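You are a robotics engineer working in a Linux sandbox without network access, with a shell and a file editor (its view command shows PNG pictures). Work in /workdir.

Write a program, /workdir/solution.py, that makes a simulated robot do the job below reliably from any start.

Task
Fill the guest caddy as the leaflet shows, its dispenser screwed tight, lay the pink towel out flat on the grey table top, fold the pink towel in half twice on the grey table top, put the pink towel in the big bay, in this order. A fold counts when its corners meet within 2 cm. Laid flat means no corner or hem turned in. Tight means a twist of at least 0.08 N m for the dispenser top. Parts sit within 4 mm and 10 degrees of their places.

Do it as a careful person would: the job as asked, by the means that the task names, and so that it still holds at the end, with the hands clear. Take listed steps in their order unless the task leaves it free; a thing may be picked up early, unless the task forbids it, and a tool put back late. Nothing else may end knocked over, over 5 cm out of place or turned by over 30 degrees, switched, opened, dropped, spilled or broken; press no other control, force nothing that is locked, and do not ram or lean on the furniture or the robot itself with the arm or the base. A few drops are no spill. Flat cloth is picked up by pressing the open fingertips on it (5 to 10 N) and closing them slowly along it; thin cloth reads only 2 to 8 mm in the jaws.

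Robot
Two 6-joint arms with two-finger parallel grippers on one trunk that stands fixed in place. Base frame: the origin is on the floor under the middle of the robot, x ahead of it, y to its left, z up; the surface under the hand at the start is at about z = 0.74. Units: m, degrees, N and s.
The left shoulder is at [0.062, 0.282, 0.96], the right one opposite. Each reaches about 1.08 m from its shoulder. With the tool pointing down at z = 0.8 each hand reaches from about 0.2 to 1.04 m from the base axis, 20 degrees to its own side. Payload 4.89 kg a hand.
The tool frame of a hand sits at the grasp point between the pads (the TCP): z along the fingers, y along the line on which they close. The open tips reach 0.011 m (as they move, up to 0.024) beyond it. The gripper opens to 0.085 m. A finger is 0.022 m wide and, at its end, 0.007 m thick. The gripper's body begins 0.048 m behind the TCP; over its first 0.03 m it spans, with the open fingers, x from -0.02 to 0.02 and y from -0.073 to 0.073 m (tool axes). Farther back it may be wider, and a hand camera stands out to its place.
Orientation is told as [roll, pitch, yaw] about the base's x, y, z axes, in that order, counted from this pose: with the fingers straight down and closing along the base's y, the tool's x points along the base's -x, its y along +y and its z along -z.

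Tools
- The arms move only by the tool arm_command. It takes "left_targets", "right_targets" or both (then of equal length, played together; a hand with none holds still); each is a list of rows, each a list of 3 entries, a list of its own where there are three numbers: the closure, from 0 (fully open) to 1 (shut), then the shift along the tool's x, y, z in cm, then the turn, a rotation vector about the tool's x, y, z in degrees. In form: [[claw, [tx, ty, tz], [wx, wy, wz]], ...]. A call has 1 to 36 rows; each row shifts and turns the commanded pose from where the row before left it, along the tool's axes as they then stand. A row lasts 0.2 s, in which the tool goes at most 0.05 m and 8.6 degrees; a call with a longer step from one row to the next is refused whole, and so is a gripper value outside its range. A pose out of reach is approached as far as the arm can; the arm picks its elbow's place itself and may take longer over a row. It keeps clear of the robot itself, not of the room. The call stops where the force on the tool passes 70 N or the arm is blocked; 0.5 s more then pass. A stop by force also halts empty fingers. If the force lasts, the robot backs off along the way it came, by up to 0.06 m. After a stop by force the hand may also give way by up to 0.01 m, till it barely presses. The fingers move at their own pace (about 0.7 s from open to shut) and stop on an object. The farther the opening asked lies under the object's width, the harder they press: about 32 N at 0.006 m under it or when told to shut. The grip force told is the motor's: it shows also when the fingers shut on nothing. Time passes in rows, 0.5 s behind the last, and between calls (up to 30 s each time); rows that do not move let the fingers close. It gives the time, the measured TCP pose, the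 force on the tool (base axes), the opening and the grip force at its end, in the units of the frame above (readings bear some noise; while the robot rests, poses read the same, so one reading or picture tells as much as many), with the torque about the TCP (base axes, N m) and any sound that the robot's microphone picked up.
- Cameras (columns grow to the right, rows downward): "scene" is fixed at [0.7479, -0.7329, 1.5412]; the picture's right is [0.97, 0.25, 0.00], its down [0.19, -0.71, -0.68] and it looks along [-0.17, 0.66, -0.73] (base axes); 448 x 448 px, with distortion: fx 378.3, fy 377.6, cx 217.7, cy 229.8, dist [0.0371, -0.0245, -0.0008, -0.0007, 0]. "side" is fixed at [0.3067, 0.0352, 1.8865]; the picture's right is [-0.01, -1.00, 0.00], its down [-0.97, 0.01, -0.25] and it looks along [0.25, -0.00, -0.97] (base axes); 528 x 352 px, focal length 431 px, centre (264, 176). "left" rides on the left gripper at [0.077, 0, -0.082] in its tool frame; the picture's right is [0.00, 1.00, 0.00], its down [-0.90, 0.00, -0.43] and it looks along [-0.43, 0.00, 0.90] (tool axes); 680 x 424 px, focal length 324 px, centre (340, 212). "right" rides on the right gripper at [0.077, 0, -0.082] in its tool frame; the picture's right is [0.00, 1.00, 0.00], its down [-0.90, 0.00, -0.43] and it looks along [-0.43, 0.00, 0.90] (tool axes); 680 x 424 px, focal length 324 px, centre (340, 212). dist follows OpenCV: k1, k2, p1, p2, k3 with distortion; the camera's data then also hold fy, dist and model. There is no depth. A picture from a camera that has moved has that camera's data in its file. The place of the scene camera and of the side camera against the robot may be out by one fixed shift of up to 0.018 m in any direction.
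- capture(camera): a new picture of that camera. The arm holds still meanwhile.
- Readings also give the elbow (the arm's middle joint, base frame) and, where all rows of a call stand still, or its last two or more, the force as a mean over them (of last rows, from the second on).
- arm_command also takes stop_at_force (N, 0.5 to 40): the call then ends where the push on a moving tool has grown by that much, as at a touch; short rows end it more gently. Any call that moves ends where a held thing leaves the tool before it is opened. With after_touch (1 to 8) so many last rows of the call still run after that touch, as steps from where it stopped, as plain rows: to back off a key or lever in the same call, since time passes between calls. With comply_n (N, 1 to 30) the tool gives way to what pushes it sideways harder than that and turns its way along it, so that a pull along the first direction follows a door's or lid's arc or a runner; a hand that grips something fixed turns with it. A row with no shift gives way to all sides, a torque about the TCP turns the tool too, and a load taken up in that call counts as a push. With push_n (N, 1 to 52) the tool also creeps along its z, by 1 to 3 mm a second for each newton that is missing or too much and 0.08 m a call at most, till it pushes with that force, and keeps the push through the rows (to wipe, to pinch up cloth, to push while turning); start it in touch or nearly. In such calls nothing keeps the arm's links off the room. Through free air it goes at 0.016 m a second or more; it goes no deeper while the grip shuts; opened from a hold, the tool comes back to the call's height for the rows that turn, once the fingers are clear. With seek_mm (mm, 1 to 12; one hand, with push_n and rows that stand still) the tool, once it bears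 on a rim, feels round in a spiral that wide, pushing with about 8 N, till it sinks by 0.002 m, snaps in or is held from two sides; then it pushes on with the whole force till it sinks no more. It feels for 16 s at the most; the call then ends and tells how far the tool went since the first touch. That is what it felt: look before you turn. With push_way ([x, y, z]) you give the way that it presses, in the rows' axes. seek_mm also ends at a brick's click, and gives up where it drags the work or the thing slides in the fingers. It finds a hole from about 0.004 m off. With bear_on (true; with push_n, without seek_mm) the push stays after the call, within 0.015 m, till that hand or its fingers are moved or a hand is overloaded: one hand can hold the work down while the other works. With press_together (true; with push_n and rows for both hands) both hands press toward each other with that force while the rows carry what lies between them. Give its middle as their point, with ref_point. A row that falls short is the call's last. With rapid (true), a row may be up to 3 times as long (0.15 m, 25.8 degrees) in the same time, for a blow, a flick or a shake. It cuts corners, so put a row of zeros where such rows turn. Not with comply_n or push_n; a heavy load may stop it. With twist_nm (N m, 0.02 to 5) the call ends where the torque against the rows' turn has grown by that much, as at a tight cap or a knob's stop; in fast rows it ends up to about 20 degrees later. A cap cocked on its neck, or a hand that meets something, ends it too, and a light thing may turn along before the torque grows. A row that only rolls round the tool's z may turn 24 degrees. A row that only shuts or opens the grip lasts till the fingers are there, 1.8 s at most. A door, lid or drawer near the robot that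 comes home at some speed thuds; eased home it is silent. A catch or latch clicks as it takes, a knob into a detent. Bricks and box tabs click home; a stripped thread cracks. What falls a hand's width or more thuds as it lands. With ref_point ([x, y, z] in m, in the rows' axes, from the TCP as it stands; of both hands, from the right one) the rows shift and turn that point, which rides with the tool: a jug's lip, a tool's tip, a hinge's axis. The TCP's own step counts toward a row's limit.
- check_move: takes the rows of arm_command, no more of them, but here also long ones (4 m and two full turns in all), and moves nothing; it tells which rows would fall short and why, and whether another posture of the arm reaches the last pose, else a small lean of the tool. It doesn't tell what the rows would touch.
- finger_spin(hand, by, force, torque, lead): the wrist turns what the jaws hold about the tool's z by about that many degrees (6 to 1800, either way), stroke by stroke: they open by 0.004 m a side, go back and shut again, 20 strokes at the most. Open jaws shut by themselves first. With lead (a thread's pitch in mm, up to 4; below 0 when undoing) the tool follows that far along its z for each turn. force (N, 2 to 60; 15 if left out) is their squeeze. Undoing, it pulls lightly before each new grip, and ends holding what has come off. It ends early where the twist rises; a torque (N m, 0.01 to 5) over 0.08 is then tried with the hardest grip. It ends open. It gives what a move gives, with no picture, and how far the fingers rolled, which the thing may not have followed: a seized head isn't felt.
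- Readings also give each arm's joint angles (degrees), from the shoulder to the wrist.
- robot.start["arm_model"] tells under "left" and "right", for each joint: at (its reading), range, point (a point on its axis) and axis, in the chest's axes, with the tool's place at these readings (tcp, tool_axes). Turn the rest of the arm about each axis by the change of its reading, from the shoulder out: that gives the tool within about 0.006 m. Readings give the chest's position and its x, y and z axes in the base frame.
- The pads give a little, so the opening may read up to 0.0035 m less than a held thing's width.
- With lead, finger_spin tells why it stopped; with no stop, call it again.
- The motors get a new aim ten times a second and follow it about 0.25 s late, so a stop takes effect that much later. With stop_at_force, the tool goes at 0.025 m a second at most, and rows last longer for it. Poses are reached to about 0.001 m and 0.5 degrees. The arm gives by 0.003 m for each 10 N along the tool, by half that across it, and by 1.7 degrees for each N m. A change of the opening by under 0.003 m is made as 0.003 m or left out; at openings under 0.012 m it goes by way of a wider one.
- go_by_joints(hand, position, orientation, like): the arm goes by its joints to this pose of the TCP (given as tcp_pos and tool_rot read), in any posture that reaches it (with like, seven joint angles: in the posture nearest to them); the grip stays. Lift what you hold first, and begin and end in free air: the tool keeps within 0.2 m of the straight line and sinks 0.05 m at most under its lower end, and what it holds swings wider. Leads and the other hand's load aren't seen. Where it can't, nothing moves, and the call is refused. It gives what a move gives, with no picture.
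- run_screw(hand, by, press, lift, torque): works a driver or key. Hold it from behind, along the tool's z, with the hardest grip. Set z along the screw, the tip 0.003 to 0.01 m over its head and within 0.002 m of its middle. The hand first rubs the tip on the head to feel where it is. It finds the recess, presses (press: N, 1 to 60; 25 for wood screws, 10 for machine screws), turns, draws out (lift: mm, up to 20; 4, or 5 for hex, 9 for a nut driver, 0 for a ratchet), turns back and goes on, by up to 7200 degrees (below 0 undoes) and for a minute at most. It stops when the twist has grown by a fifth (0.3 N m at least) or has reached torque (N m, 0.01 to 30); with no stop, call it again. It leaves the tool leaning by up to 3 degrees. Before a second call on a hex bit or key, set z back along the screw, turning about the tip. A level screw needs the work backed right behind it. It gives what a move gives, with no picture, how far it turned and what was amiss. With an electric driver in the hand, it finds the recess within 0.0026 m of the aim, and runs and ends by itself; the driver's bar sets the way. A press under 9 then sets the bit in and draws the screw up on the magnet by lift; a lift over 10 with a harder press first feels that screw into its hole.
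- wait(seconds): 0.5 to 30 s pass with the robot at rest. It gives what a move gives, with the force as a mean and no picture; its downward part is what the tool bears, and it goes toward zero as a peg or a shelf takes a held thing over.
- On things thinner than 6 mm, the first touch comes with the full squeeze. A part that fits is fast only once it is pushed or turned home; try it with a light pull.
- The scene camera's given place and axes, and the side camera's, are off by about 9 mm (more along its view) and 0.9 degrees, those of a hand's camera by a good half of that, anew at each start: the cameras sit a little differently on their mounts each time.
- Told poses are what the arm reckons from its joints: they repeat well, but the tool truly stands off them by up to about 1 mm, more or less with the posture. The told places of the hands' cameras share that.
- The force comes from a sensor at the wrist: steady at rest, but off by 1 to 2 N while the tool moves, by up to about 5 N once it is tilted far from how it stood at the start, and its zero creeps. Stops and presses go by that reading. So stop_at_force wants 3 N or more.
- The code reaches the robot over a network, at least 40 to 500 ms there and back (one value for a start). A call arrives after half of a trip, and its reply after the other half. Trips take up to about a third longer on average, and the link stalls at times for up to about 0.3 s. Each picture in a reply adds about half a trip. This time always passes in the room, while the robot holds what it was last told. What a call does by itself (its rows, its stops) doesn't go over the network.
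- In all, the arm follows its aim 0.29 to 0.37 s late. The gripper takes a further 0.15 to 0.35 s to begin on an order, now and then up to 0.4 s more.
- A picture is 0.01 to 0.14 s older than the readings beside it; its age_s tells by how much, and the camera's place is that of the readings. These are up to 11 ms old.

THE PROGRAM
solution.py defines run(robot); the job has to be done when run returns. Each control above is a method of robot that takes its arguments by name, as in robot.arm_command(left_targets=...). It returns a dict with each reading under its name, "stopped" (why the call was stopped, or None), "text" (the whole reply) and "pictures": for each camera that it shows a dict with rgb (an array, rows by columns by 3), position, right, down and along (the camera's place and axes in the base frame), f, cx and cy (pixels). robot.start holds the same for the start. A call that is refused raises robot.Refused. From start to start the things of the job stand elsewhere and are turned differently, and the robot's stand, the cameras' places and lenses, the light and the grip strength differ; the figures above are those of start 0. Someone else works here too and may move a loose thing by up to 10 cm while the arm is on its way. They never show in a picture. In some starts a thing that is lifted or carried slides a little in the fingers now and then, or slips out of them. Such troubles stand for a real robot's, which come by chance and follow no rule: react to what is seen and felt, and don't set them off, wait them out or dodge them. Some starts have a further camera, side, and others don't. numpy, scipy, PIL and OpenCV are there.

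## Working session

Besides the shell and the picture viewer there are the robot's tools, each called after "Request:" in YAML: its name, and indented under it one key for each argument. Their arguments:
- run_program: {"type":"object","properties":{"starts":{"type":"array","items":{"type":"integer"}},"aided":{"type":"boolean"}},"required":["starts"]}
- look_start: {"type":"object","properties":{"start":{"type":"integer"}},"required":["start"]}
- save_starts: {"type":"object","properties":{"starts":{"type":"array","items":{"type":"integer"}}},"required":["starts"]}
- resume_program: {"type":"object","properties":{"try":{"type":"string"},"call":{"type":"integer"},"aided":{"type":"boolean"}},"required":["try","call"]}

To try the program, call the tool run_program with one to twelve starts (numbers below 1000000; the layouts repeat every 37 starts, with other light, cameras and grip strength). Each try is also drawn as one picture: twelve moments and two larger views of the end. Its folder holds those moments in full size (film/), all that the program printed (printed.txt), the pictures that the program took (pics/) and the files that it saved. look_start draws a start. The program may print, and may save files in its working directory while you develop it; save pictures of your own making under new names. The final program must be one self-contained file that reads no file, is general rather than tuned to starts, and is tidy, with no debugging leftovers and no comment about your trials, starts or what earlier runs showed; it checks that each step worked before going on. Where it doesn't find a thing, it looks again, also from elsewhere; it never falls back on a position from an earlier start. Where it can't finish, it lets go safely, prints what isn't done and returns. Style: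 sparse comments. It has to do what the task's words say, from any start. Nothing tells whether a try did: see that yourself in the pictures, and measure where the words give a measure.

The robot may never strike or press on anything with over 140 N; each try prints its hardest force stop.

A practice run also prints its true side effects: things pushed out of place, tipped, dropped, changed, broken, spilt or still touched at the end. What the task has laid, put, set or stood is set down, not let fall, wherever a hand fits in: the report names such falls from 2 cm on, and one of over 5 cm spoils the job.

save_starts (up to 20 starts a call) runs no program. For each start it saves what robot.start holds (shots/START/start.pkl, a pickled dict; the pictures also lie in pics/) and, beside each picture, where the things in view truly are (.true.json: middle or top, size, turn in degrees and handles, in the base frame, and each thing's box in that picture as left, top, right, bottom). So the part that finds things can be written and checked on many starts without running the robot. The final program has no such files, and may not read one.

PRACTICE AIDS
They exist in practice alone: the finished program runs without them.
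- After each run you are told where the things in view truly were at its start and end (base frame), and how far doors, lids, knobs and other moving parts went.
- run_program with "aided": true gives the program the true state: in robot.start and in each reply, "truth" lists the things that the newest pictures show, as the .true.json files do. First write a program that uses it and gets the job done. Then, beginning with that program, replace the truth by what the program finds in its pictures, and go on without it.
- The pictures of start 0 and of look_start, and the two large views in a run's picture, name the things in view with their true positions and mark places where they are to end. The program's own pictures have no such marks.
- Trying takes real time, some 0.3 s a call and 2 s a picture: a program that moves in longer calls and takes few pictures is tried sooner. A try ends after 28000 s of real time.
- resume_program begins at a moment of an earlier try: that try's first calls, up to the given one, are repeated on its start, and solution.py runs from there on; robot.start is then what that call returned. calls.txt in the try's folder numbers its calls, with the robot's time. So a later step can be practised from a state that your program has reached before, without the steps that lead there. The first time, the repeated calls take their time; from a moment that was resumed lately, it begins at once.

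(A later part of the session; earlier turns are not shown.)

Request:
run_program:
  starts: [1114,1274,2001,2005,2009,2013,2017,2021,2025,2029,2033,2037]
  aided: false

```text
start 1114: the program crashed; ended at 1051 s after 434 calls; force stops 0; side effects: none; picture: runs/040_start1114/film.png
truly, at the start (base frame, m): square dispenser bottle middle [0.625, -0.449, 0.79], turned -45.0 degrees; round guest jar middle [0.457, -0.446, 0.779], turned 73.0 degrees; wooden jar lid middle [0.445, -0.364, 0.763], turned 91.0 degrees; oblong soap holder middle [0.551, -0.235, 0.751], turned 115.0 degrees; yellow guest soap middle [0.576, -0.349, 0.764], turned -162.0 degrees; dispenser top middle [0.297, -0.545, 0.762], turned 26.0 degrees; pink towel middle [0.446, -0.097, 0.759], its own corners [[0.485, -0.215, 0.745], [0.53, -0.113, 0.748], [0.56, 0.029, 0.743], [0.443, -0.187, 0.79]], 31% lying open; grey table top top [0.645, -0.05, 0.74], turned -90.0 degrees; big bay top [0.445, 0.186, 0.746], turned -90.0 degrees; caddy leaflet middle [0.794, -0.002, 0.873], turned -92.0 degrees; guest caddy middle [0.445, 0.23, 0.755], turned -90.0 degrees; guest set board middle [0.436, -0.41, 0.782], turned -89.0 degrees
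truly, at the end (base frame, m): square dispenser bottle middle [0.54, 0.352, 0.791], turned -1.0 degrees; round guest jar middle [0.458, 0.352, 0.776], turned 71.0 degrees; wooden jar lid middle [0.458, 0.352, 0.813], turned 87.0 degrees; oblong soap holder middle [0.369, 0.352, 0.757], turned 90.0 degrees; yellow guest soap middle [0.37, 0.351, 0.765], turned -90.0 degrees; dispenser top middle [0.532, 0.352, 0.817], turned -89.0 degrees; pink towel middle [0.498, -0.145, 0.754], its own corners [[0.55, -0.129, 0.743], [0.488, -0.31, 0.743], [0.392, -0.172, 0.743], [0.558, -0.007, 0.743]], 50% lying open; grey table top top [0.645, -0.05, 0.74], turned -90.0 degrees; big bay top [0.446, 0.212, 0.746], turned -90.0 degrees; guest caddy middle [0.446, 0.256, 0.755], turned -90.0 degrees; caddy leaflet middle [0.794, -0.002, 0.873], turned -92.0 degrees
   80 s  bottle: in place
  206 s  pump: in place
  211 s  jar: it is no longer there
  266 s  jar: in place
  309 s  lid: in place
  352 s  holder: in place
  396 s  soap: in place
  550 s  towel: flat
  639 s  towel: folded twice, its corners 49 mm apart
  785 s  towel: flat
  849 s  towel: a layer is not in the jaws
  900 s  towel: folded twice, its corners 34 mm apart
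  989 s  towel: the towel slipped
 1031 s  towel: what is held is no corner
Traceback (most recent call last):
  File "solution.py", line 2225, in run
    _run(robot)
    ~~~~^^^^^^^
  File "solution.py", line 2198, in run
    steps[0][1]()
    ~~~~~~~~~~~^^
  File "solution.py", line 2149, in put_away
    packet, apart = self.trim(self.fold(foot), foot)
                              ~~~~~~~~~^^^^^^
  File "solution.py", line 2102, in fold
    self.halve(self.spread(), vec(x, y + 0.18, TABLE), LEFT, LONG, 1)
               ~~~~~~~~~~~^^
  File "solution.py", line 1929, in spread
    self.lay_edge(s) if s else self.open_out(self.first_corner(outline))
                                             ~~~~~~~~~~~~~~~~~^^^^^^^^^
  File "solution.py", line 1818, in first_corner
    self.take({hand: bite})
    ~~~~~~~~~^^^^^^^^^^^^^^
  File "solution.py", line 1665, in take
    bites = {h: bites[h] for h in self.pinch(bites)}
                                  ~~~~~~~~~~^^^^^^^
  File "solution.py", line 1649, in pinch
    self.hover({h: (q + 0.03 * UP, claw_for(bites[h].opening)) for h, q in starts.items()})
    ~~~~~~~~~~^^^^^^^^^^^^^^^^^^^^^^^^^^^^^^^^^^^^^^^^^^^^^^^^^^^^^^^^^^^^^^^^^^^^^^^^^^^^^
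  File "solution.py", line 1599, in hover
    stop = self.body.play(paths) if paths else None
           ~~~~~~~~~~~~~~^^^^^^^
  File "solution.py", line 272, in play
    reply = self.call('arm_command', **part, **options)
  File "solution.py", line 2217, in _limited
    raise CutOff(f"practice time is over at {self.reply['time_s']:.0f} s, wall {time.monotonic() - _t0:.0f} s")
<run_path>.CutOff: practice time is over at 1051 s, wall 3679 s

start 1274: the program crashed; ended at 1052 s after 433 calls; force stops 0; side effects: guest towel is still touched; picture: runs/040_start1274/film.png
truly, at the start (base frame, m): square dispenser bottle middle [0.677, -0.445, 0.785], turned -70.0 degrees; round guest jar middle [0.439, -0.494, 0.779], turned 90.0 degrees; wooden jar lid middle [0.48, -0.404, 0.763], turned -134.0 degrees; oblong soap holder middle [0.372, -0.62, 0.751], turned -75.0 degrees; yellow guest soap middle [0.342, -0.426, 0.764], turned -107.0 degrees; dispenser top middle [0.569, -0.371, 0.774], turned 16.0 degrees; pink towel middle [0.477, -0.157, 0.76], its own corners [[0.499, -0.278, 0.744], [0.577, -0.151, 0.759], [0.609, -0.058, 0.744], [0.458, -0.243, 0.797]], 31% lying open; grey table top top [0.645, -0.1, 0.74], turned -90.0 degrees; big bay top [0.445, 0.136, 0.746], turned -90.0 degrees; guest caddy middle [0.445, 0.18, 0.755], turned -90.0 degrees; caddy leaflet middle [0.743, -0.09, 0.873], turned -88.0 degrees; guest set board middle [0.434, -0.449, 0.782], turned -90.0 degrees
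truly, at the end (base frame, m): square dispenser bottle middle [0.539, 0.313, 0.791], turned -90.0 degrees; round guest jar middle [0.458, 0.313, 0.776], turned 91.0 degrees; wooden jar lid middle [0.457, 0.313, 0.813], turned -141.0 degrees; oblong soap holder middle [0.369, 0.312, 0.757], turned -90.0 degrees; yellow guest soap middle [0.37, 0.313, 0.765], turned -90.0 degrees; dispenser top middle [0.531, 0.313, 0.817], turned -89.0 degrees; pink towel middle [0.465, 0.002, 0.823], its own corners [[0.527, -0.074, 0.745], [0.409, -0.21, 0.744], [0.467, 0.153, 0.777], [0.479, 0.133, 0.985]], 30% lying open; grey table top top [0.645, -0.1, 0.74], turned -90.0 degrees; big bay top [0.445, 0.171, 0.746], turned -90.0 degrees; guest set board middle [0.434, -0.479, 0.782], turned -90.0 degrees; guest caddy middle [0.445, 0.215, 0.755], turned -90.0 degrees; caddy leaflet middle [0.743, -0.09, 0.873], turned -88.0 degrees
   81 s  bottle: in place
  205 s  pump: in place
  210 s  jar: it is no longer there
  265 s  jar: in place
  307 s  lid: in place
  351 s  holder: in place
  405 s  soap: in place
  500 s  towel: flat
  582 s  towel: folded twice, its corners 31 mm apart
  623 s  towel: folded twice, its corners 19 mm apart
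  673 s  towel: in the bay, its corners 47 mm apart
  778 s  towel: flat
  865 s  towel: folded twice, its corners 27 mm apart
  908 s  towel: folded twice, its corners 25 mm apart
  949 s  towel: folded twice, its corners 24 mm apart
  991 s  towel: folded twice, its corners 33 mm apart
Traceback (most recent call last):
  File "solution.py", line 2225, in run
    _run(robot)
    ~~~~^^^^^^^
  File "solution.py", line 2198, in run
    steps[0][1]()
    ~~~~~~~~~~~^^
  File "solution.py", line 2148, in put_away
    self.reopen()
    ~~~~~~~~~~~^^
  File "solution.py", line 2165, in reopen
    self.unfold(self.loose)
    ~~~~~~~~~~~^^^^^^^^^^^^
  File "solution.py", line 2044, in unfold
    self.open_out(hand) if hand.gap < 0.0056 else self.drop()
    ~~~~~~~~~~~~~^^^^^^
  File "solution.py", line 1846, in open_out
    self.take({other: self.bite(other, corner, hand.sign * LEFT)})
    ~~~~~~~~~^^^^^^^^^^^^^^^^^^^^^^^^^^^^^^^^^^^^^^^^^^^^^^^^^^^^^
  File "solution.py", line 1665, in take
    bites = {h: bites[h] for h in self.pinch(bites)}
                                  ~~~~~~~~~~^^^^^^^
  File "solution.py", line 1651, in pinch
    stop = self.body.play({h: [(None,)] * 6 for h in bites}, push_n=press)
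  File "solution.py", line 272, in play
    reply = self.call('arm_command', **part, **options)
  File "solution.py", line 2217, in _limited
    raise CutOff(f"practice time is over at {self.reply['time_s']:.0f} s, wall {time.monotonic() - _t0:.0f} s")
<run_path>.CutOff: practice time is over at 1052 s, wall 3812 s

start 2001: the program crashed; ended at 1050 s after 404 calls; force stops 0; side effects: guest towel is still touched; picture: runs/040_start2001/film.png
truly, at the start (base frame, m): square dispenser bottle middle [0.474, -0.17, 0.787], turned 63.0 degrees; round guest jar middle [0.45, -0.395, 0.779], turned 90.0 degrees; wooden jar lid middle [0.484, -0.314, 0.763], turned -150.0 degrees; oblong soap holder middle [0.301, -0.343, 0.76], turned -48.0 degrees; yellow guest soap middle [0.373, -0.507, 0.755], turned 85.0 degrees; dispenser top middle [0.61, -0.242, 0.762], turned 163.0 degrees; pink towel middle [0.467, -0.028, 0.76], its own corners [[0.491, -0.149, 0.741], [0.563, -0.017, 0.757], [0.592, 0.078, 0.745], [0.445, -0.114, 0.8]], 31% lying open; grey table top top [0.645, 0.0, 0.74], turned -90.0 degrees; big bay top [0.445, 0.236, 0.746], turned -90.0 degrees; caddy leaflet middle [0.776, 0.045, 0.873], turned -84.0 degrees; guest caddy middle [0.445, 0.28, 0.755], turned -90.0 degrees; guest set board middle [0.445, -0.35, 0.782], turned -90.0 degrees
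truly, at the end (base frame, m): square dispenser bottle middle [0.54, 0.411, 0.791], turned 88.0 degrees; round guest jar middle [0.458, 0.412, 0.776], turned 91.0 degrees; wooden jar lid middle [0.458, 0.412, 0.813], turned -156.0 degrees; oblong soap holder middle [0.369, 0.412, 0.757], turned -91.0 degrees; yellow guest soap middle [0.37, 0.412, 0.765], turned 88.0 degrees; dispenser top middle [0.532, 0.412, 0.817], turned -93.0 degrees; pink towel middle [0.402, -0.104, 0.747], its own corners [[0.571, -0.167, 0.742], [0.391, -0.317, 0.752], [0.5, -0.024, 0.744], [0.363, 0.116, 0.743]], 56% lying open; grey table top top [0.645, 0.0, 0.74], turned -90.0 degrees; big bay top [0.445, 0.27, 0.746], turned -90.0 degrees; guest set board middle [0.444, -0.381, 0.782], turned -91.0 degrees; guest caddy middle [0.445, 0.314, 0.755], turned -90.0 degrees; caddy leaflet middle [0.776, 0.045, 0.873], turned -84.0 degrees
   88 s  bottle: in place
  242 s  pump: in place
  292 s  jar: in place
  338 s  lid: in place
  386 s  holder: in place
  392 s  soap: it is no longer there
  450 s  soap: in place
  550 s  towel: flat
  615 s  towel: a layer is not in the jaws
  670 s  towel: the second fold does not lie well
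  780 s  towel: flat
  866 s  towel: folded twice, its corners 30 mm apart
  910 s  towel: folded twice, its corners 15 mm apart
  964 s  towel: in the bay, its corners 29 mm apart
Traceback (most recent call last):
  File "solution.py", line 2225, in run
    _run(robot)
    ~~~~^^^^^^^
  File "solution.py", line 2198, in run
    steps[0][1]()
    ~~~~~~~~~~~^^
  File "solution.py", line 2148, in put_away
    self.reopen()
    ~~~~~~~~~~~^^
  File "solution.py", line 2165, in reopen
    self.unfold(self.loose)
    ~~~~~~~~~~~^^^^^^^^^^^^
  File "solution.py", line 2044, in unfold
    self.open_out(hand) if hand.gap < 0.0056 else self.drop()
    ~~~~~~~~~~~~~^^^^^^
  File "solution.py", line 1853, in open_out
    self.take_flap(vec(start - 0.11, c[1], 0))
    ~~~~~~~~~~~~~~^^^^^^^^^^^^^^^^^^^^^^^^^^^^
  File "solution.py", line 1869, in take_flap
    self.take({hand: self.bite(hand, corner, unit(vec(-1, -hand.sign, 0)), held)})
    ~~~~~~~~~^^^^^^^^^^^^^^^^^^^^^^^^^^^^^^^^^^^^^^^^^^^^^^^^^^^^^^^^^^^^^^^^^^^^^
  File "solution.py", line 1665, in take
    bites = {h: bites[h] for h in self.pinch(bites)}
                                  ~~~~~~~~~~^^^^^^^
  File "solution.py", line 1652, in pinch
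    stop = stop or self.close(bites, press)
                   ~~~~~~~~~~^^^^^^^^^^^^^^
  File "solution.py", line 1639, in close
    stop = self.body.play({h: [(h.p + t * b.travel * h.gap / b.opening, None, claw_for((1 - t) * h.gap)) for t in shares]
  File "solution.py", line 272, in play
    reply = self.call('arm_command', **part, **options)
  File "solution.py", line 2217, in _limited
    raise CutOff(f"practice time is over at {self.reply['time_s']:.0f} s, wall {time.monotonic() - _t0:.0f} s")
<run_path>.CutOff: practice time is over at 1050 s, wall 3717 s

start 2005: the program crashed; ended at 1052 s after 435 calls; force stops 0; side effects: guest towel is still touched; picture: runs/040_start2005/film.png
truly, at the start (base frame, m): square dispenser bottle middle [0.314, -0.162, 0.785], turned -137.0 degrees; round guest jar middle [0.45, -0.395, 0.779], turned 90.0 degrees; wooden jar lid middle [0.455, -0.305, 0.763], turned 90.0 degrees; oblong soap holder middle [0.372, -0.525, 0.751], turned -126.0 degrees; yellow guest soap middle [0.541, -0.26, 0.763], turned -57.0 degrees; dispenser top middle [0.556, -0.325, 0.768], turned 2.0 degrees; pink towel middle [0.481, -0.103, 0.76], its own corners [[0.513, -0.226, 0.745], [0.6, -0.11, 0.743], [0.598, 0.007, 0.746], [0.467, -0.193, 0.798]], 33% lying open; grey table top top [0.645, 0.0, 0.74], turned -90.0 degrees; big bay top [0.445, 0.236, 0.746], turned -90.0 degrees; guest caddy middle [0.445, 0.28, 0.755], turned -90.0 degrees; caddy leaflet middle [0.826, 0.044, 0.873], turned -98.0 degrees; guest set board middle [0.445, -0.35, 0.782], turned -90.0 degrees
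truly, at the end (base frame, m): square dispenser bottle middle [0.54, 0.41, 0.791], turned -179.0 degrees; round guest jar middle [0.459, 0.41, 0.776], turned 90.0 degrees; wooden jar lid middle [0.46, 0.41, 0.813], turned 84.0 degrees; oblong soap holder middle [0.368, 0.41, 0.757], turned -90.0 degrees; yellow guest soap middle [0.369, 0.409, 0.765], turned -90.0 degrees; dispenser top middle [0.532, 0.409, 0.817], turned -88.0 degrees; pink towel middle [0.261, -0.066, 0.911], its own corners [[0.297, 0.123, 0.824], [0.297, 0.092, 1.01], [0.305, -0.211, 1.006], [0.245, -0.265, 0.803]], 29% lying open; grey table top top [0.645, 0.0, 0.74], turned -90.0 degrees; big bay top [0.446, 0.27, 0.746], turned -90.0 degrees; guest set board middle [0.445, -0.381, 0.782], turned -90.0 degrees; guest caddy middle [0.445, 0.314, 0.755], turned -90.0 degrees
   81 s  bottle: in place
  203 s  pump: in place
  247 s  jar: in place
  290 s  lid: in place
  334 s  holder: in place
  379 s  soap: in place
  481 s  towel: the towel slipped
  581 s  towel: flat
  666 s  towel: folded twice, its corners 36 mm apart
  707 s  towel: folded twice, its corners 37 mm apart
  750 s  towel: folded twice, its corners 9 mm apart
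  793 s  towel: folded twice, its corners 23 mm apart
  836 s  towel: folded twice, its corners 20 mm apart
  876 s  towel: folded twice, its corners 8 mm apart
  928 s  towel: in the bay, its corners 4 mm apart
Traceback (most recent call last):
  File "solution.py", line 2225, in run
    _run(robot)
    ~~~~^^^^^^^
  File "solution.py", line 2198, in run
    steps[0][1]()
    ~~~~~~~~~~~^^
  File "solution.py", line 2148, in put_away
    self.reopen()
    ~~~~~~~~~~~^^
  File "solution.py", line 2165, in reopen
    self.unfold(self.loose)
    ~~~~~~~~~~~^^^^^^^^^^^^
  File "solution.py", line 2044, in unfold
    self.open_out(hand) if hand.gap < 0.0056 else self.drop()
    ~~~~~~~~~~~~~^^^^^^
  File "solution.py", line 1853, in open_out
    self.take_flap(vec(start - 0.11, c[1], 0))
    ~~~~~~~~~~~~~~^^^^^^^^^^^^^^^^^^^^^^^^^^^^
  File "solution.py", line 1870, in take_flap
    self.lay_edge(1)
    ~~~~~~~~~~~~~^^^
  File "solution.py", line 1800, in lay_edge
    length = self.lift(start, TABLE + HANG + 0.05, ways)
  File "solution.py", line 1775, in lift
    return self.stretch()
           ~~~~~~~~~~~~^^
  File "solution.py", line 1765, in stretch
    self.body.call('arm_command', **rows, stop_at_force=3.5, after_touch=1)
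    ~~~~~~~~~~~~~~^^^^^^^^^^^^^^^^^^^^^^^^^^^^^^^^^^^^^^^^^^^^^^^^^^^^^^^^^
  File "solution.py", line 2217, in _limited
    raise CutOff(f"practice time is over at {self.reply['time_s']:.0f} s, wall {time.monotonic() - _t0:.0f} s")
<run_path>.CutOff: practice time is over at 1052 s, wall 3810 s

start 2009: the program ran to its end; ended at 924 s after 381 calls; force stops 0; side effects: none; picture: runs/040_start2009/film.png
truly, at the start (base frame, m): square dispenser bottle middle [0.593, -0.309, 0.785], turned -132.0 degrees; round guest jar middle [0.5, -0.495, 0.779], turned 90.0 degrees; wooden jar lid middle [0.505, -0.405, 0.763], turned 90.0 degrees; oblong soap holder middle [0.68, -0.513, 0.757], turned -55.0 degrees; yellow guest soap middle [0.347, -0.416, 0.764], turned -72.0 degrees; dispenser top middle [0.571, -0.584, 0.762], turned -19.0 degrees; pink towel middle [0.488, -0.161, 0.759], its own corners [[0.522, -0.279, 0.745], [0.605, -0.156, 0.743], [0.597, -0.028, 0.753], [0.489, -0.247, 0.793]], 32% lying open; grey table top top [0.695, -0.1, 0.74], turned -90.0 degrees; big bay top [0.495, 0.136, 0.746], turned -90.0 degrees; caddy leaflet middle [0.812, -0.094, 0.873], turned -93.0 degrees; guest set board middle [0.495, -0.45, 0.782], turned -90.0 degrees; guest caddy middle [0.495, 0.18, 0.755], turned -90.0 degrees
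truly, at the end (base frame, m): square dispenser bottle middle [0.589, 0.311, 0.791], turned -91.0 degrees; round guest jar middle [0.508, 0.312, 0.776], turned 89.0 degrees; wooden jar lid middle [0.508, 0.313, 0.813], turned 82.0 degrees; oblong soap holder middle [0.42, 0.313, 0.757], turned -91.0 degrees; yellow guest soap middle [0.42, 0.313, 0.765], turned -91.0 degrees; dispenser top middle [0.583, 0.306, 0.817], turned -46.0 degrees; pink towel middle [0.5, 0.191, 0.759], its own corners [[0.598, 0.133, 0.76], [0.597, 0.136, 0.755], [0.597, 0.125, 0.749], [0.601, 0.135, 0.767]], 24% lying open; grey table top top [0.695, -0.1, 0.74], turned -90.0 degrees; big bay top [0.495, 0.17, 0.746], turned -90.0 degrees; guest set board middle [0.494, -0.48, 0.782], turned -90.0 degrees; guest caddy middle [0.495, 0.214, 0.755], turned -90.0 degrees; blue t-shirt middle [0.683, -0.706, 0.772], its own corners (two of the hem, then the upper outer ends) [[0.604, -0.71, 0.741], [0.676, -0.702, 0.741], [0.732, -0.804, 0.741], [0.628, -0.629, 0.741]], the middle of its top edge [0.767, -0.729, 0.745], 21% lying open
   86 s  bottle: in place
  258 s  pump: in place
  305 s  jar: in place
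  351 s  lid: in place
  397 s  holder: in place
  496 s  soap: it does not go into its place
  530 s  soap: in place
  688 s  towel: flat
  780 s  towel: folded twice, its corners 32 mm apart
  823 s  towel: folded twice, its corners 26 mm apart
  865 s  towel: folded twice, its corners 11 mm apart
  918 s  towel: in the bay, its corners 16 mm apart
wall 2898 s

start 2013: the program ran to its end; ended at 861 s after 417 calls; force stops 0; side effects: none; picture: runs/040_start2013/film.png
truly, at the start (base frame, m): square dispenser bottle middle [0.774, -0.26, 0.765], turned 51.0 degrees; round guest jar middle [0.607, -0.434, 0.779], turned 88.0 degrees; wooden jar lid middle [0.642, -0.331, 0.763], turned 149.0 degrees; oblong soap holder middle [0.472, -0.478, 0.759], turned 33.0 degrees; yellow guest soap middle [0.456, -0.321, 0.764], turned 37.0 degrees; dispenser top middle [0.54, -0.264, 0.762], turned -13.0 degrees; pink towel middle [0.641, -0.139, 0.761], its own corners [[0.694, -0.251, 0.746], [0.717, -0.133, 0.748], [0.725, 0.008, 0.745], [0.682, -0.224, 0.787]], 29% lying open; grey table top top [0.795, -0.05, 0.74], turned -90.0 degrees; big bay top [0.595, 0.186, 0.746], turned -90.0 degrees; guest caddy middle [0.595, 0.23, 0.755], turned -90.0 degrees; caddy leaflet middle [0.892, -0.01, 0.873], turned -96.0 degrees; guest set board middle [0.603, -0.389, 0.782], turned -92.0 degrees
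truly, at the end (base frame, m): square dispenser bottle middle [0.69, 0.362, 0.791], turned 89.0 degrees; round guest jar middle [0.61, 0.363, 0.776], turned 86.0 degrees; wooden jar lid middle [0.611, 0.364, 0.813], turned 142.0 degrees; oblong soap holder middle [0.52, 0.363, 0.757], turned 89.0 degrees; yellow guest soap middle [0.519, 0.364, 0.765], turned 89.0 degrees; dispenser top middle [0.695, 0.369, 0.817], turned 142.0 degrees; pink towel middle [0.594, 0.245, 0.761], its own corners [[0.685, 0.174, 0.761], [0.685, 0.183, 0.755], [0.695, 0.187, 0.749], [0.69, 0.175, 0.77]], 24% lying open; grey table top top [0.795, -0.05, 0.74], turned -90.0 degrees; big bay top [0.596, 0.221, 0.746], turned -90.0 degrees; guest set board middle [0.606, -0.428, 0.782], turned -90.0 degrees; guest caddy middle [0.596, 0.265, 0.755], turned -90.0 degrees; blue t-shirt middle [0.783, -0.656, 0.772], its own corners (two of the hem, then the upper outer ends) [[0.704, -0.66, 0.741], [0.776, -0.652, 0.741], [0.832, -0.754, 0.741], [0.728, -0.579, 0.741]], the middle of its top edge [0.867, -0.679, 0.745], 21% lying open
  120 s  bottle: it does not go into its place
  163 s  bottle: in place
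  199 s  pump: the fingers did not get down to it
  324 s  pump: in place
  365 s  jar: in place
  405 s  lid: in place
  448 s  holder: in place
  513 s  soap: it does not go into its place
  544 s  soap: in place
  689 s  towel: flat
  766 s  towel: folded twice, its corners 25 mm apart
  806 s  towel: folded twice, its corners 18 mm apart
  855 s  towel: in the bay, its corners 13 mm apart
wall 2471 s

start 2017: the program crashed; ended at 1051 s after 425 calls; force stops 0; side effects: guest towel is still touched; picture: runs/040_start2017/film.png
truly, at the start (base frame, m): square dispenser bottle middle [0.613, -0.558, 0.785], turned 15.0 degrees; round guest jar middle [0.592, -0.449, 0.779], turned -63.0 degrees; wooden jar lid middle [0.555, -0.355, 0.763], turned 90.0 degrees; oblong soap holder middle [0.69, -0.341, 0.76], turned 20.0 degrees; yellow guest soap middle [0.653, -0.185, 0.755], turned 0.0 degrees; dispenser top middle [0.474, -0.296, 0.762], turned -23.0 degrees; pink towel middle [0.564, -0.165, 0.761], its own corners [[0.598, -0.286, 0.746], [0.62, -0.138, 0.745], [0.649, -0.035, 0.744], [0.604, -0.236, 0.796]], 28% lying open; grey table top top [0.745, -0.05, 0.74], turned -90.0 degrees; big bay top [0.545, 0.186, 0.746], turned -90.0 degrees; guest caddy middle [0.545, 0.23, 0.755], turned -90.0 degrees; caddy leaflet middle [0.858, -0.035, 0.873], turned -89.0 degrees; guest set board middle [0.545, -0.4, 0.782], turned -90.0 degrees
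truly, at the end (base frame, m): square dispenser bottle middle [0.639, 0.36, 0.791], turned 0.0 degrees; round guest jar middle [0.558, 0.36, 0.776], turned -69.0 degrees; wooden jar lid middle [0.557, 0.36, 0.813], turned 77.0 degrees; oblong soap holder middle [0.468, 0.36, 0.757], turned 90.0 degrees; yellow guest soap middle [0.47, 0.36, 0.765], turned 89.0 degrees; dispenser top middle [0.646, 0.364, 0.817], turned 121.0 degrees; pink towel middle [0.57, 0.061, 0.825], its own corners [[0.619, 0.018, 0.743], [0.591, -0.155, 0.76], [0.548, 0.202, 0.782], [0.557, 0.178, 0.987]], 23% lying open; grey table top top [0.745, -0.05, 0.74], turned -90.0 degrees; big bay top [0.544, 0.219, 0.746], turned -90.0 degrees; guest set board middle [0.545, -0.431, 0.782], turned -90.0 degrees; guest caddy middle [0.544, 0.263, 0.755], turned -90.0 degrees; blue t-shirt middle [0.733, -0.656, 0.772], its own corners (two of the hem, then the upper outer ends) [[0.654, -0.66, 0.741], [0.726, -0.652, 0.741], [0.782, -0.754, 0.741], [0.678, -0.579, 0.741]], the middle of its top edge [0.817, -0.679, 0.745], 21% lying open; caddy leaflet middle [0.858, -0.035, 0.873], turned -89.0 degrees
   85 s  bottle: in place
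  241 s  pump: in place
  257 s  jar: it slipped from the fingers
  312 s  jar: in place
  364 s  lid: in place
  413 s  holder: in place
  433 s  soap: it slipped from the fingers
  492 s  soap: in place
  692 s  towel: flat
  756 s  towel: a layer is not in the jaws
  788 s  towel: a layer is not in the jaws
  799 s  towel: the first fold does not lie well
  907 s  towel: flat
  975 s  towel: a layer is not in the jaws
 1032 s  towel: folded twice, its corners 51 mm apart
Traceback (most recent call last):
  File "solution.py", line 2225, in run
    _run(robot)
    ~~~~^^^^^^^
  File "solution.py", line 2198, in run
    steps[0][1]()
    ~~~~~~~~~~~^^
  File "solution.py", line 2148, in put_away
    self.reopen()
    ~~~~~~~~~~~^^
  File "solution.py", line 2165, in reopen
    self.unfold(self.loose)
    ~~~~~~~~~~~^^^^^^^^^^^^
  File "solution.py", line 2044, in unfold
    self.open_out(hand) if hand.gap < 0.0056 else self.drop()
    ~~~~~~~~~~~~~^^^^^^
  File "solution.py", line 1845, in open_out
    other, corner = self.other(hand), self.trail(hand)
                                      ~~~~~~~~~~^^^^^^
  File "solution.py", line 1832, in trail
    outline = self.outline(self.other(hand), c + 0.06 * way, 0.36)
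  File "solution.py", line 1608, in outline
    self.hover({hand: (next((q for q in poses if hand.reaches(q)), poses[2]), 0.0)})
    ~~~~~~~~~~^^^^^^^^^^^^^^^^^^^^^^^^^^^^^^^^^^^^^^^^^^^^^^^^^^^^^^^^^^^^^^^^^^^^^^
  File "solution.py", line 1599, in hover
    stop = self.body.play(paths) if paths else None
           ~~~~~~~~~~~~~~^^^^^^^
  File "solution.py", line 272, in play
    reply = self.call('arm_command', **part, **options)
  File "solution.py", line 2217, in _limited
    raise CutOff(f"practice time is over at {self.reply['time_s']:.0f} s, wall {time.monotonic() - _t0:.0f} s")
<run_path>.CutOff: practice time is over at 1051 s, wall 3635 s

start 2021: the program crashed; ended at 1051 s after 442 calls; force stops 0; side effects: guest towel is still touched; picture: runs/040_start2021/film.png
truly, at the start (base frame, m): square dispenser bottle middle [0.584, -0.479, 0.794], turned 2.0 degrees; round guest jar middle [0.465, -0.433, 0.779], turned 174.0 degrees; wooden jar lid middle [0.479, -0.342, 0.763], turned -105.0 degrees; oblong soap holder middle [0.334, -0.38, 0.76], turned 10.0 degrees; yellow guest soap middle [0.349, -0.537, 0.755], turned -96.0 degrees; dispenser top middle [0.559, -0.278, 0.751], turned 48.0 degrees; pink towel middle [0.463, -0.168, 0.759], its own corners [[0.512, -0.281, 0.745], [0.586, -0.153, 0.743], [0.563, -0.027, 0.745], [0.471, -0.252, 0.798]], 32% lying open; grey table top top [0.645, -0.05, 0.74], turned -90.0 degrees; big bay top [0.445, 0.186, 0.746], turned -90.0 degrees; guest caddy middle [0.445, 0.23, 0.755], turned -90.0 degrees; caddy leaflet middle [0.768, -0.001, 0.873], turned -78.0 degrees; guest set board middle [0.445, -0.4, 0.782], turned -90.0 degrees
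truly, at the end (base frame, m): square dispenser bottle middle [0.539, 0.359, 0.791], turned -2.0 degrees; round guest jar middle [0.459, 0.36, 0.776], turned 174.0 degrees; wooden jar lid middle [0.459, 0.361, 0.813], turned -111.0 degrees; oblong soap holder middle [0.368, 0.361, 0.757], turned 90.0 degrees; yellow guest soap middle [0.369, 0.362, 0.765], turned -90.0 degrees; dispenser top middle [0.531, 0.359, 0.817], turned -90.0 degrees; pink towel middle [0.435, -0.112, 0.747], its own corners [[0.573, -0.3, 0.743], [0.296, -0.298, 0.743], [0.303, 0.078, 0.743], [0.578, 0.073, 0.747]], 90% lying open; grey table top top [0.645, -0.05, 0.74], turned -90.0 degrees; big bay top [0.445, 0.219, 0.746], turned -90.0 degrees; caddy leaflet middle [0.768, -0.001, 0.873], turned -78.0 degrees; guest set board middle [0.444, -0.431, 0.782], turned -90.0 degrees; guest caddy middle [0.445, 0.263, 0.755], turned -90.0 degrees
jar: in place
  281 s  lid: in place
  332 s  holder: in place
  376 s  soap: in place
  497 s  towel: flat
  555 s  towel: a layer is not in the jaws
  588 s  towel: a layer is not in the jaws
  601 s  towel: the first fold does not lie well
  702 s  towel: flat
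  786 s  towel: folded twice, its corners 35 mm apart
  826 s  towel: folded twice, its corners 21 mm apart
  866 s  towel: folded twice, its corners 16 mm apart
  916 s  towel: in the bay, its corners 5 mm apart
 1033 s  towel: flat
Traceback (most recent call last):
  File "solution.py", line 2225, in run
    _run(robot)
    ~~~~^^^^^^^
  File "solution.py", line 2198, in run
    steps[0][1]()
    ~~~~~~~~~~~^^
  File "solution.py", line 2149, in put_away
    packet, apart = self.trim(self.fold(foot), foot)
                              ~~~~~~~~~^^^^^^
  File "solution.py", line 2102, in fold
    self.halve(self.spread(), vec(x, y + 0.18, TABLE), LEFT, LONG, 1)
    ~~~~~~~~~~^^^^^^^^^^^^^^^^^^^^^^^^^^^^^^^^^^^^^^^^^^^^^^^^^^^^^^^
  File "solution.py", line 2028, in halve
    self.relay(ends, way, 0, foot, level, hang, drag, ending, None, opening, layers, 0, recline)
    ~~~~~~~~~~^^^^^^^^^^^^^^^^^^^^^^^^^^^^^^^^^^^^^^^^^^^^^^^^^^^^^^^^^^^^^^^^^^^^^^^^^^^^^^^^^^
  File "solution.py", line 2016, in relay
    self.shift(ends, way, lifting, [(foot - d * level + z * UP, level, share) for d, z, share in path], *bite)
    ~~~~~~~~~~^^^^^^^^^^^^^^^^^^^^^^^^^^^^^^^^^^^^^^^^^^^^^^^^^^^^^^^^^^^^^^^^^^^^^^^^^^^^^^^^^^^^^^^^^^^^^^^^
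  File "solution.py", line 2002, in shift
    self.carry(*[{h: (m + h.sign * rz(bearing(w) - bearing(way)) @ span / 2, w, share) for h in self.hands}
    ~~~~~~~~~~^^^^^^^^^^^^^^^^^^^^^^^^^^^^^^^^^^^^^^^^^^^^^^^^^^^^^^^^^^^^^^^^^^^^^^^^^^^^^^^^^^^^^^^^^^^^^
  File "solution.py", line 1577, in carry
    stop = self.body.play(paths, step=step)
  File "solution.py", line 272, in play
    reply = self.call('arm_command', **part, **options)
  File "solution.py", line 2217, in _limited
    raise CutOff(f"practice time is over at {self.reply['time_s']:.0f} s, wall {time.monotonic() - _t0:.0f} s")
<run_path>.CutOff: practice time is over at 1051 s, wall 3704 s

start 2025: the program crashed; ended at 1050 s after 417 calls; force stops 0; side effects: guest towel is still touched; picture: runs/040_start2025/film.png
truly, at the start (base frame, m): square dispenser bottle middle [0.615, -0.616, 0.768], turned -84.0 degrees; round guest jar middle [0.527, -0.498, 0.779], turned 93.0 degrees; wooden jar lid middle [0.528, -0.408, 0.763], turned 93.0 degrees; oblong soap holder middle [0.649, -0.349, 0.758], turned 30.0 degrees; yellow guest soap middle [0.344, -0.408, 0.761], turned -9.0 degrees; dispenser top middle [0.692, -0.511, 0.762], turned -54.0 degrees; pink towel middle [0.513, -0.234, 0.759], its own corners [[0.543, -0.357, 0.746], [0.634, -0.242, 0.743], [0.63, -0.112, 0.746], [0.504, -0.318, 0.795]], 33% lying open; grey table top top [0.695, -0.1, 0.74], turned -90.0 degrees; big bay top [0.495, 0.136, 0.746], turned -90.0 degrees; guest caddy middle [0.495, 0.18, 0.755], turned -90.0 degrees; caddy leaflet middle [0.864, -0.122, 0.873], turned -96.0 degrees; guest set board middle [0.52, -0.453, 0.782], turned -87.0 degrees
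truly, at the end (base frame, m): square dispenser bottle middle [0.589, 0.309, 0.791], turned -180.0 degrees; round guest jar middle [0.508, 0.309, 0.776], turned 95.0 degrees; wooden jar lid middle [0.508, 0.309, 0.813], turned 86.0 degrees; oblong soap holder middle [0.418, 0.31, 0.757], turned 89.0 degrees; yellow guest soap middle [0.419, 0.311, 0.765], turned -92.0 degrees; dispenser top middle [0.581, 0.309, 0.817], turned -90.0 degrees; pink towel middle [0.302, -0.162, 0.915], its own corners [[0.281, 0.04, 0.798], [0.34, 0.006, 1.003], [0.348, -0.334, 1.011], [0.331, -0.34, 0.795]], 24% lying open; grey table top top [0.695, -0.1, 0.74], turned -90.0 degrees; big bay top [0.494, 0.168, 0.746], turned -91.0 degrees; guest set board middle [0.516, -0.482, 0.782], turned -91.0 degrees; guest caddy middle [0.494, 0.212, 0.755], turned -91.0 degrees
  109 s  bottle: in place
  149 s  pump: the fingers did not get down to it
  163 s  pump: the fingers did not get down to it
  280 s  pump: in place
  327 s  jar: in place
  372 s  lid: in place
  418 s  holder: in place
  466 s  soap: in place
  654 s  towel: flat
  723 s  towel: a layer is not in the jaws
  734 s  towel: the first fold does not lie well
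  808 s  towel: what is held is no corner
  871 s  towel: what is held is no corner
  914 s  towel: what is held is no corner
  958 s  towel: what is held is no corner
Traceback (most recent call last):
  File "solution.py", line 2225, in run
    _run(robot)
    ~~~~^^^^^^^
  File "solution.py", line 2198, in run
    steps[0][1]()
    ~~~~~~~~~~~^^
  File "solution.py", line 2149, in put_away
    packet, apart = self.trim(self.fold(foot), foot)
                              ~~~~~~~~~^^^^^^
  File "solution.py", line 2102, in fold
    self.halve(self.spread(), vec(x, y + 0.18, TABLE), LEFT, LONG, 1)
               ~~~~~~~~~~~^^
  File "solution.py", line 1929, in spread
    self.lay_edge(s) if s else self.open_out(self.first_corner(outline))
                               ~~~~~~~~~~~~~^^^^^^^^^^^^^^^^^^^^^^^^^^^^
  File "solution.py", line 1853, in open_out
    self.take_flap(vec(start - 0.11, c[1], 0))
    ~~~~~~~~~~~~~~^^^^^^^^^^^^^^^^^^^^^^^^^^^^
  File "solution.py", line 1870, in take_flap
    self.lay_edge(1)
    ~~~~~~~~~~~~~^^^
  File "solution.py", line 1801, in lay_edge
    self.drape(start, end, HANG, ways, 0.008)
    ~~~~~~~~~~^^^^^^^^^^^^^^^^^^^^^^^^^^^^^^^
  File "solution.py", line 1786, in drape
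    self.carry(*[dict(zip(self.hands, station)) for station in zip(*lanes)], step=0.025)
    ~~~~~~~~~~^^^^^^^^^^^^^^^^^^^^^^^^^^^^^^^^^^^^^^^^^^^^^^^^^^^^^^^^^^^^^^^^^^^^^^^^^^
  File "solution.py", line 1577, in carry
    stop = self.body.play(paths, step=step)
  File "solution.py", line 272, in play
    reply = self.call('arm_command', **part, **options)
  File "solution.py", line 2217, in _limited
    raise CutOff(f"practice time is over at {self.reply['time_s']:.0f} s, wall {time.monotonic() - _t0:.0f} s")
<run_path>.CutOff: practice time is over at 1050 s, wall 3441 s

start 2029: the program ran to its end; ended at 362 s after 191 calls; force stops 0; side effects: none; picture: runs/040_start2029/film.png
truly, at the start (base frame, m): square dispenser bottle middle [0.513, -0.217, 0.787], turned 176.0 degrees; round guest jar middle [0.45, -0.445, 0.779], turned 90.0 degrees; wooden jar lid middle [0.437, -0.366, 0.763], turned 128.0 degrees; oblong soap holder middle [0.298, -0.45, 0.76], turned 81.0 degrees; yellow guest soap middle [0.324, -0.296, 0.761], turned 44.0 degrees; dispenser top middle [0.343, -0.517, 0.762], turned 150.0 degrees; pink towel middle [0.483, -0.081, 0.759], its own corners [[0.518, -0.196, 0.741], [0.565, -0.096, 0.749], [0.606, 0.045, 0.744], [0.474, -0.169, 0.782]], 31% lying open; grey table top top [0.645, -0.05, 0.74], turned -90.0 degrees; big bay top [0.445, 0.186, 0.746], turned -90.0 degrees; caddy leaflet middle [0.804, -0.016, 0.873], turned -92.0 degrees; guest caddy middle [0.445, 0.23, 0.755], turned -90.0 degrees; guest set board middle [0.445, -0.4, 0.782], turned -90.0 degrees
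truly, at the end (base frame, m): square dispenser bottle middle [0.54, 0.362, 0.791], turned -180.0 degrees; round guest jar middle [0.45, -0.445, 0.779], turned 90.0 degrees; wooden jar lid middle [0.437, -0.366, 0.763], turned 128.0 degrees; oblong soap holder middle [0.298, -0.45, 0.76], turned 81.0 degrees; yellow guest soap middle [0.324, -0.296, 0.761], turned 44.0 degrees; dispenser top middle [0.343, -0.517, 0.762], turned 150.0 degrees; pink towel middle [0.483, -0.081, 0.759], its own corners [[0.518, -0.196, 0.746], [0.565, -0.096, 0.749], [0.606, 0.045, 0.744], [0.474, -0.169, 0.782]], 31% lying open; grey table top top [0.645, -0.05, 0.74], turned -90.0 degrees; big bay top [0.445, 0.219, 0.746], turned -90.0 degrees; guest set board middle [0.445, -0.4, 0.782], turned -90.0 degrees; guest caddy middle [0.445, 0.263, 0.755], turned -90.0 degrees; blue t-shirt middle [0.633, -0.656, 0.772], its own corners (two of the hem, then the upper outer ends) [[0.554, -0.66, 0.741], [0.626, -0.652, 0.741], [0.682, -0.754, 0.741], [0.578, -0.579, 0.741]], the middle of its top edge [0.717, -0.679, 0.745], 21% lying open
   82 s  bottle: in place
   88 s  pump: no way to take it
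  111 s  pump: no way to take it
  138 s  pump: no way to take it
  160 s  pump: no way to take it
  187 s  pump: no way to take it
  210 s  pump: no way to take it
  236 s  pump: no way to take it
  259 s  pump: no way to take it
  286 s  pump: no way to take it
  308 s  pump: no way to take it
  335 s  pump: no way to take it
  358 s  pump: no way to take it
Stopped: the pump could not be fitted. Not done: fit the pump; fit the jar; fit the lid; fit the holder; fit the soap; make room for the towel; lay out, fold and stow the towel.
wall 723 s

start 2033: the program ran to its end; ended at 833 s after 412 calls; force stops 0; side effects: none; picture: runs/040_start2033/film.png
truly, at the start (base frame, m): square dispenser bottle middle [0.52, -0.498, 0.794], turned -23.0 degrees; round guest jar middle [0.4, -0.495, 0.779], turned 90.0 degrees; wooden jar lid middle [0.405, -0.405, 0.763], turned 90.0 degrees; oblong soap holder middle [0.316, -0.654, 0.751], turned -5.0 degrees; yellow guest soap middle [0.326, -0.335, 0.76], turned 27.0 degrees; dispenser top middle [0.526, -0.308, 0.762], turned -177.0 degrees; pink towel middle [0.409, -0.244, 0.759], its own corners [[0.436, -0.362, 0.744], [0.527, -0.249, 0.743], [0.525, -0.121, 0.746], [0.407, -0.33, 0.793]], 32% lying open; grey table top top [0.595, -0.1, 0.74], turned -90.0 degrees; big bay top [0.395, 0.136, 0.746], turned -90.0 degrees; caddy leaflet middle [0.746, -0.131, 0.873], turned -95.0 degrees; guest caddy middle [0.395, 0.18, 0.755], turned -90.0 degrees; guest set board middle [0.395, -0.45, 0.782], turned -90.0 degrees
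truly, at the end (base frame, m): square dispenser bottle middle [0.489, 0.312, 0.791], turned 0.0 degrees; round guest jar middle [0.407, 0.313, 0.776], turned 90.0 degrees; wooden jar lid middle [0.407, 0.314, 0.813], turned 83.0 degrees; oblong soap holder middle [0.314, 0.314, 0.762], turned 89.0 degrees; yellow guest soap middle [0.388, 0.165, 0.761], turned 88.0 degrees; dispenser top middle [0.481, 0.313, 0.817], turned -94.0 degrees; pink towel middle [0.409, -0.244, 0.759], its own corners [[0.436, -0.362, 0.744], [0.527, -0.249, 0.743], [0.525, -0.121, 0.746], [0.407, -0.33, 0.793]], 32% lying open; grey table top top [0.595, -0.1, 0.74], turned -90.0 degrees; big bay top [0.393, 0.171, 0.746], turned -91.0 degrees; guest set board middle [0.395, -0.45, 0.782], turned -90.0 degrees; blue t-shirt middle [0.583, -0.706, 0.772], its own corners (two of the hem, then the upper outer ends) [[0.504, -0.71, 0.741], [0.576, -0.702, 0.741], [0.632, -0.804, 0.741], [0.528, -0.629, 0.741]], the middle of its top edge [0.667, -0.729, 0.745], 21% lying open; guest caddy middle [0.394, 0.215, 0.755], turned -91.0 degrees
   87 s  bottle: in place
  132 s  pump: the fingers did not get down to it
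  254 s  pump: in place
  302 s  jar: in place
  348 s  lid: in place
  356 s  holder: it is no longer there
  408 s  holder: in place
  486 s  soap: it does not go into its place
  548 s  soap: it does not go into its place
  617 s  soap: it does not go into its place
  681 s  soap: it does not go into its place
  708 s  soap: it is no longer there
  724 s  soap: it is no longer there
  746 s  soap: it is no longer there
  763 s  soap: it is no longer there
  785 s  soap: it is no longer there
  802 s  soap: it is no longer there
  824 s  soap: it is no longer there
Stopped: the soap could not be fitted. Not done: fit the soap; make room for the towel; lay out, fold and stow the towel.
wall 1925 s

start 2037: the program crashed; ended at 1055 s after 431 calls; force stops 0; side effects: none; picture: runs/040_start2037/film.png
truly, at the start (base frame, m): square dispenser bottle middle [0.686, -0.382, 0.794], turned -173.0 degrees; round guest jar middle [0.577, -0.44, 0.779], turned 94.0 degrees; wooden jar lid middle [0.578, -0.333, 0.763], turned -94.0 degrees; oblong soap holder middle [0.435, -0.294, 0.757], turned -173.0 degrees; yellow guest soap middle [0.745, -0.453, 0.762], turned 94.0 degrees; dispenser top middle [0.657, -0.298, 0.764], turned -7.0 degrees; pink towel middle [0.617, -0.16, 0.762], its own corners [[0.657, -0.271, 0.747], [0.696, -0.161, 0.747], [0.711, -0.016, 0.745], [0.602, -0.236, 0.779]], 28% lying open; grey table top top [0.745, -0.05, 0.74], turned -90.0 degrees; big bay top [0.545, 0.186, 0.746], turned -90.0 degrees; guest caddy middle [0.545, 0.23, 0.755], turned -90.0 degrees; guest set board middle [0.569, -0.396, 0.782], turned -86.0 degrees
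truly, at the end (base frame, m): square dispenser bottle middle [0.639, 0.363, 0.791], turned -89.0 degrees; round guest jar middle [0.558, 0.362, 0.776], turned 93.0 degrees; wooden jar lid middle [0.558, 0.363, 0.813], turned -102.0 degrees; oblong soap holder middle [0.468, 0.361, 0.757], turned -90.0 degrees; yellow guest soap middle [0.469, 0.362, 0.765], turned 90.0 degrees; dispenser top middle [0.631, 0.362, 0.817], turned -89.0 degrees; pink towel middle [0.598, -0.066, 0.752], its own corners [[0.657, 0.032, 0.743], [0.665, 0.032, 0.762], [0.678, 0.024, 0.75], [0.675, 0.021, 0.745]], 27% lying open; grey table top top [0.745, -0.05, 0.74], turned -90.0 degrees; big bay top [0.545, 0.221, 0.746], turned -90.0 degrees; guest caddy middle [0.545, 0.265, 0.755], turned -90.0 degrees; caddy leaflet middle [0.93, -0.037, 0.873], turned -104.0 degrees; guest set board middle [0.564, -0.43, 0.782], turned -90.0 degrees; blue t-shirt middle [0.733, -0.655, 0.772], its own corners (two of the hem, then the upper outer ends) [[0.654, -0.66, 0.741], [0.726, -0.652, 0.741], [0.783, -0.754, 0.741], [0.678, -0.579, 0.741]], the middle of its top edge [0.817, -0.678, 0.745], 21% lying open
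ers 17 mm apart
  718 s  towel: in the bay, its corners 19 mm apart
  788 s  towel: what is held is no corner
  887 s  towel: flat
  970 s  towel: folded twice, its corners 29 mm apart
 1012 s  towel: folded twice, its corners 28 mm apart
 1055 s  towel: folded twice, its corners 22 mm apart
Traceback (most recent call last):
  File "solution.py", line 2225, in run
    _run(robot)
    ~~~~^^^^^^^
  File "solution.py", line 2198, in run
    steps[0][1]()
    ~~~~~~~~~~~^^
  File "solution.py", line 2149, in put_away
    packet, apart = self.trim(self.fold(foot), foot)
                    ~~~~~~~~~^^^^^^^^^^^^^^^^^^^^^^^
  File "solution.py", line 2129, in trim
    self.square(packet, foot - 0.015 * AWAY)
    ~~~~~~~~~~~^^^^^^^^^^^^^^^^^^^^^^^^^^^^^
  File "solution.py", line 2058, in square
    self.relay(ends, way, deep, foot, AWAY, hang, 0.035, ending, -0.004 * way, SCOOP_OPENING, 4, SCOOP, -25)
    ~~~~~~~~~~^^^^^^^^^^^^^^^^^^^^^^^^^^^^^^^^^^^^^^^^^^^^^^^^^^^^^^^^^^^^^^^^^^^^^^^^^^^^^^^^^^^^^^^^^^^^^^
  File "solution.py", line 2016, in relay
    self.shift(ends, way, lifting, [(foot - d * level + z * UP, level, share) for d, z, share in path], *bite)
    ~~~~~~~~~~^^^^^^^^^^^^^^^^^^^^^^^^^^^^^^^^^^^^^^^^^^^^^^^^^^^^^^^^^^^^^^^^^^^^^^^^^^^^^^^^^^^^^^^^^^^^^^^^
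  File "solution.py", line 1998, in shift
    self.take(self.pair(ends, way, lifting[1:] + laying[3::2], *bite))
    ~~~~~~~~~^^^^^^^^^^^^^^^^^^^^^^^^^^^^^^^^^^^^^^^^^^^^^^^^^^^^^^^^^
  File "solution.py", line 1665, in take
    bites = {h: bites[h] for h in self.pinch(bites)}
                                  ~~~~~~~~~~^^^^^^^
  File "solution.py", line 1649, in pinch
    self.hover({h: (q + 0.03 * UP, claw_for(bites[h].opening)) for h, q in starts.items()})
    ~~~~~~~~~~^^^^^^^^^^^^^^^^^^^^^^^^^^^^^^^^^^^^^^^^^^^^^^^^^^^^^^^^^^^^^^^^^^^^^^^^^^^^^
  File "solution.py", line 1599, in hover
    stop = self.body.play(paths) if paths else None
           ~~~~~~~~~~~~~~^^^^^^^
  File "solution.py", line 272, in play
    reply = self.call('arm_command', **part, **options)
  File "solution.py", line 2217, in _limited
    raise CutOff(f"practice time is over at {self.reply['time_s']:.0f} s, wall {time.monotonic() - _t0:.0f} s")
<run_path>.CutOff: practice time is over at 1055 s, wall 3572 s
```

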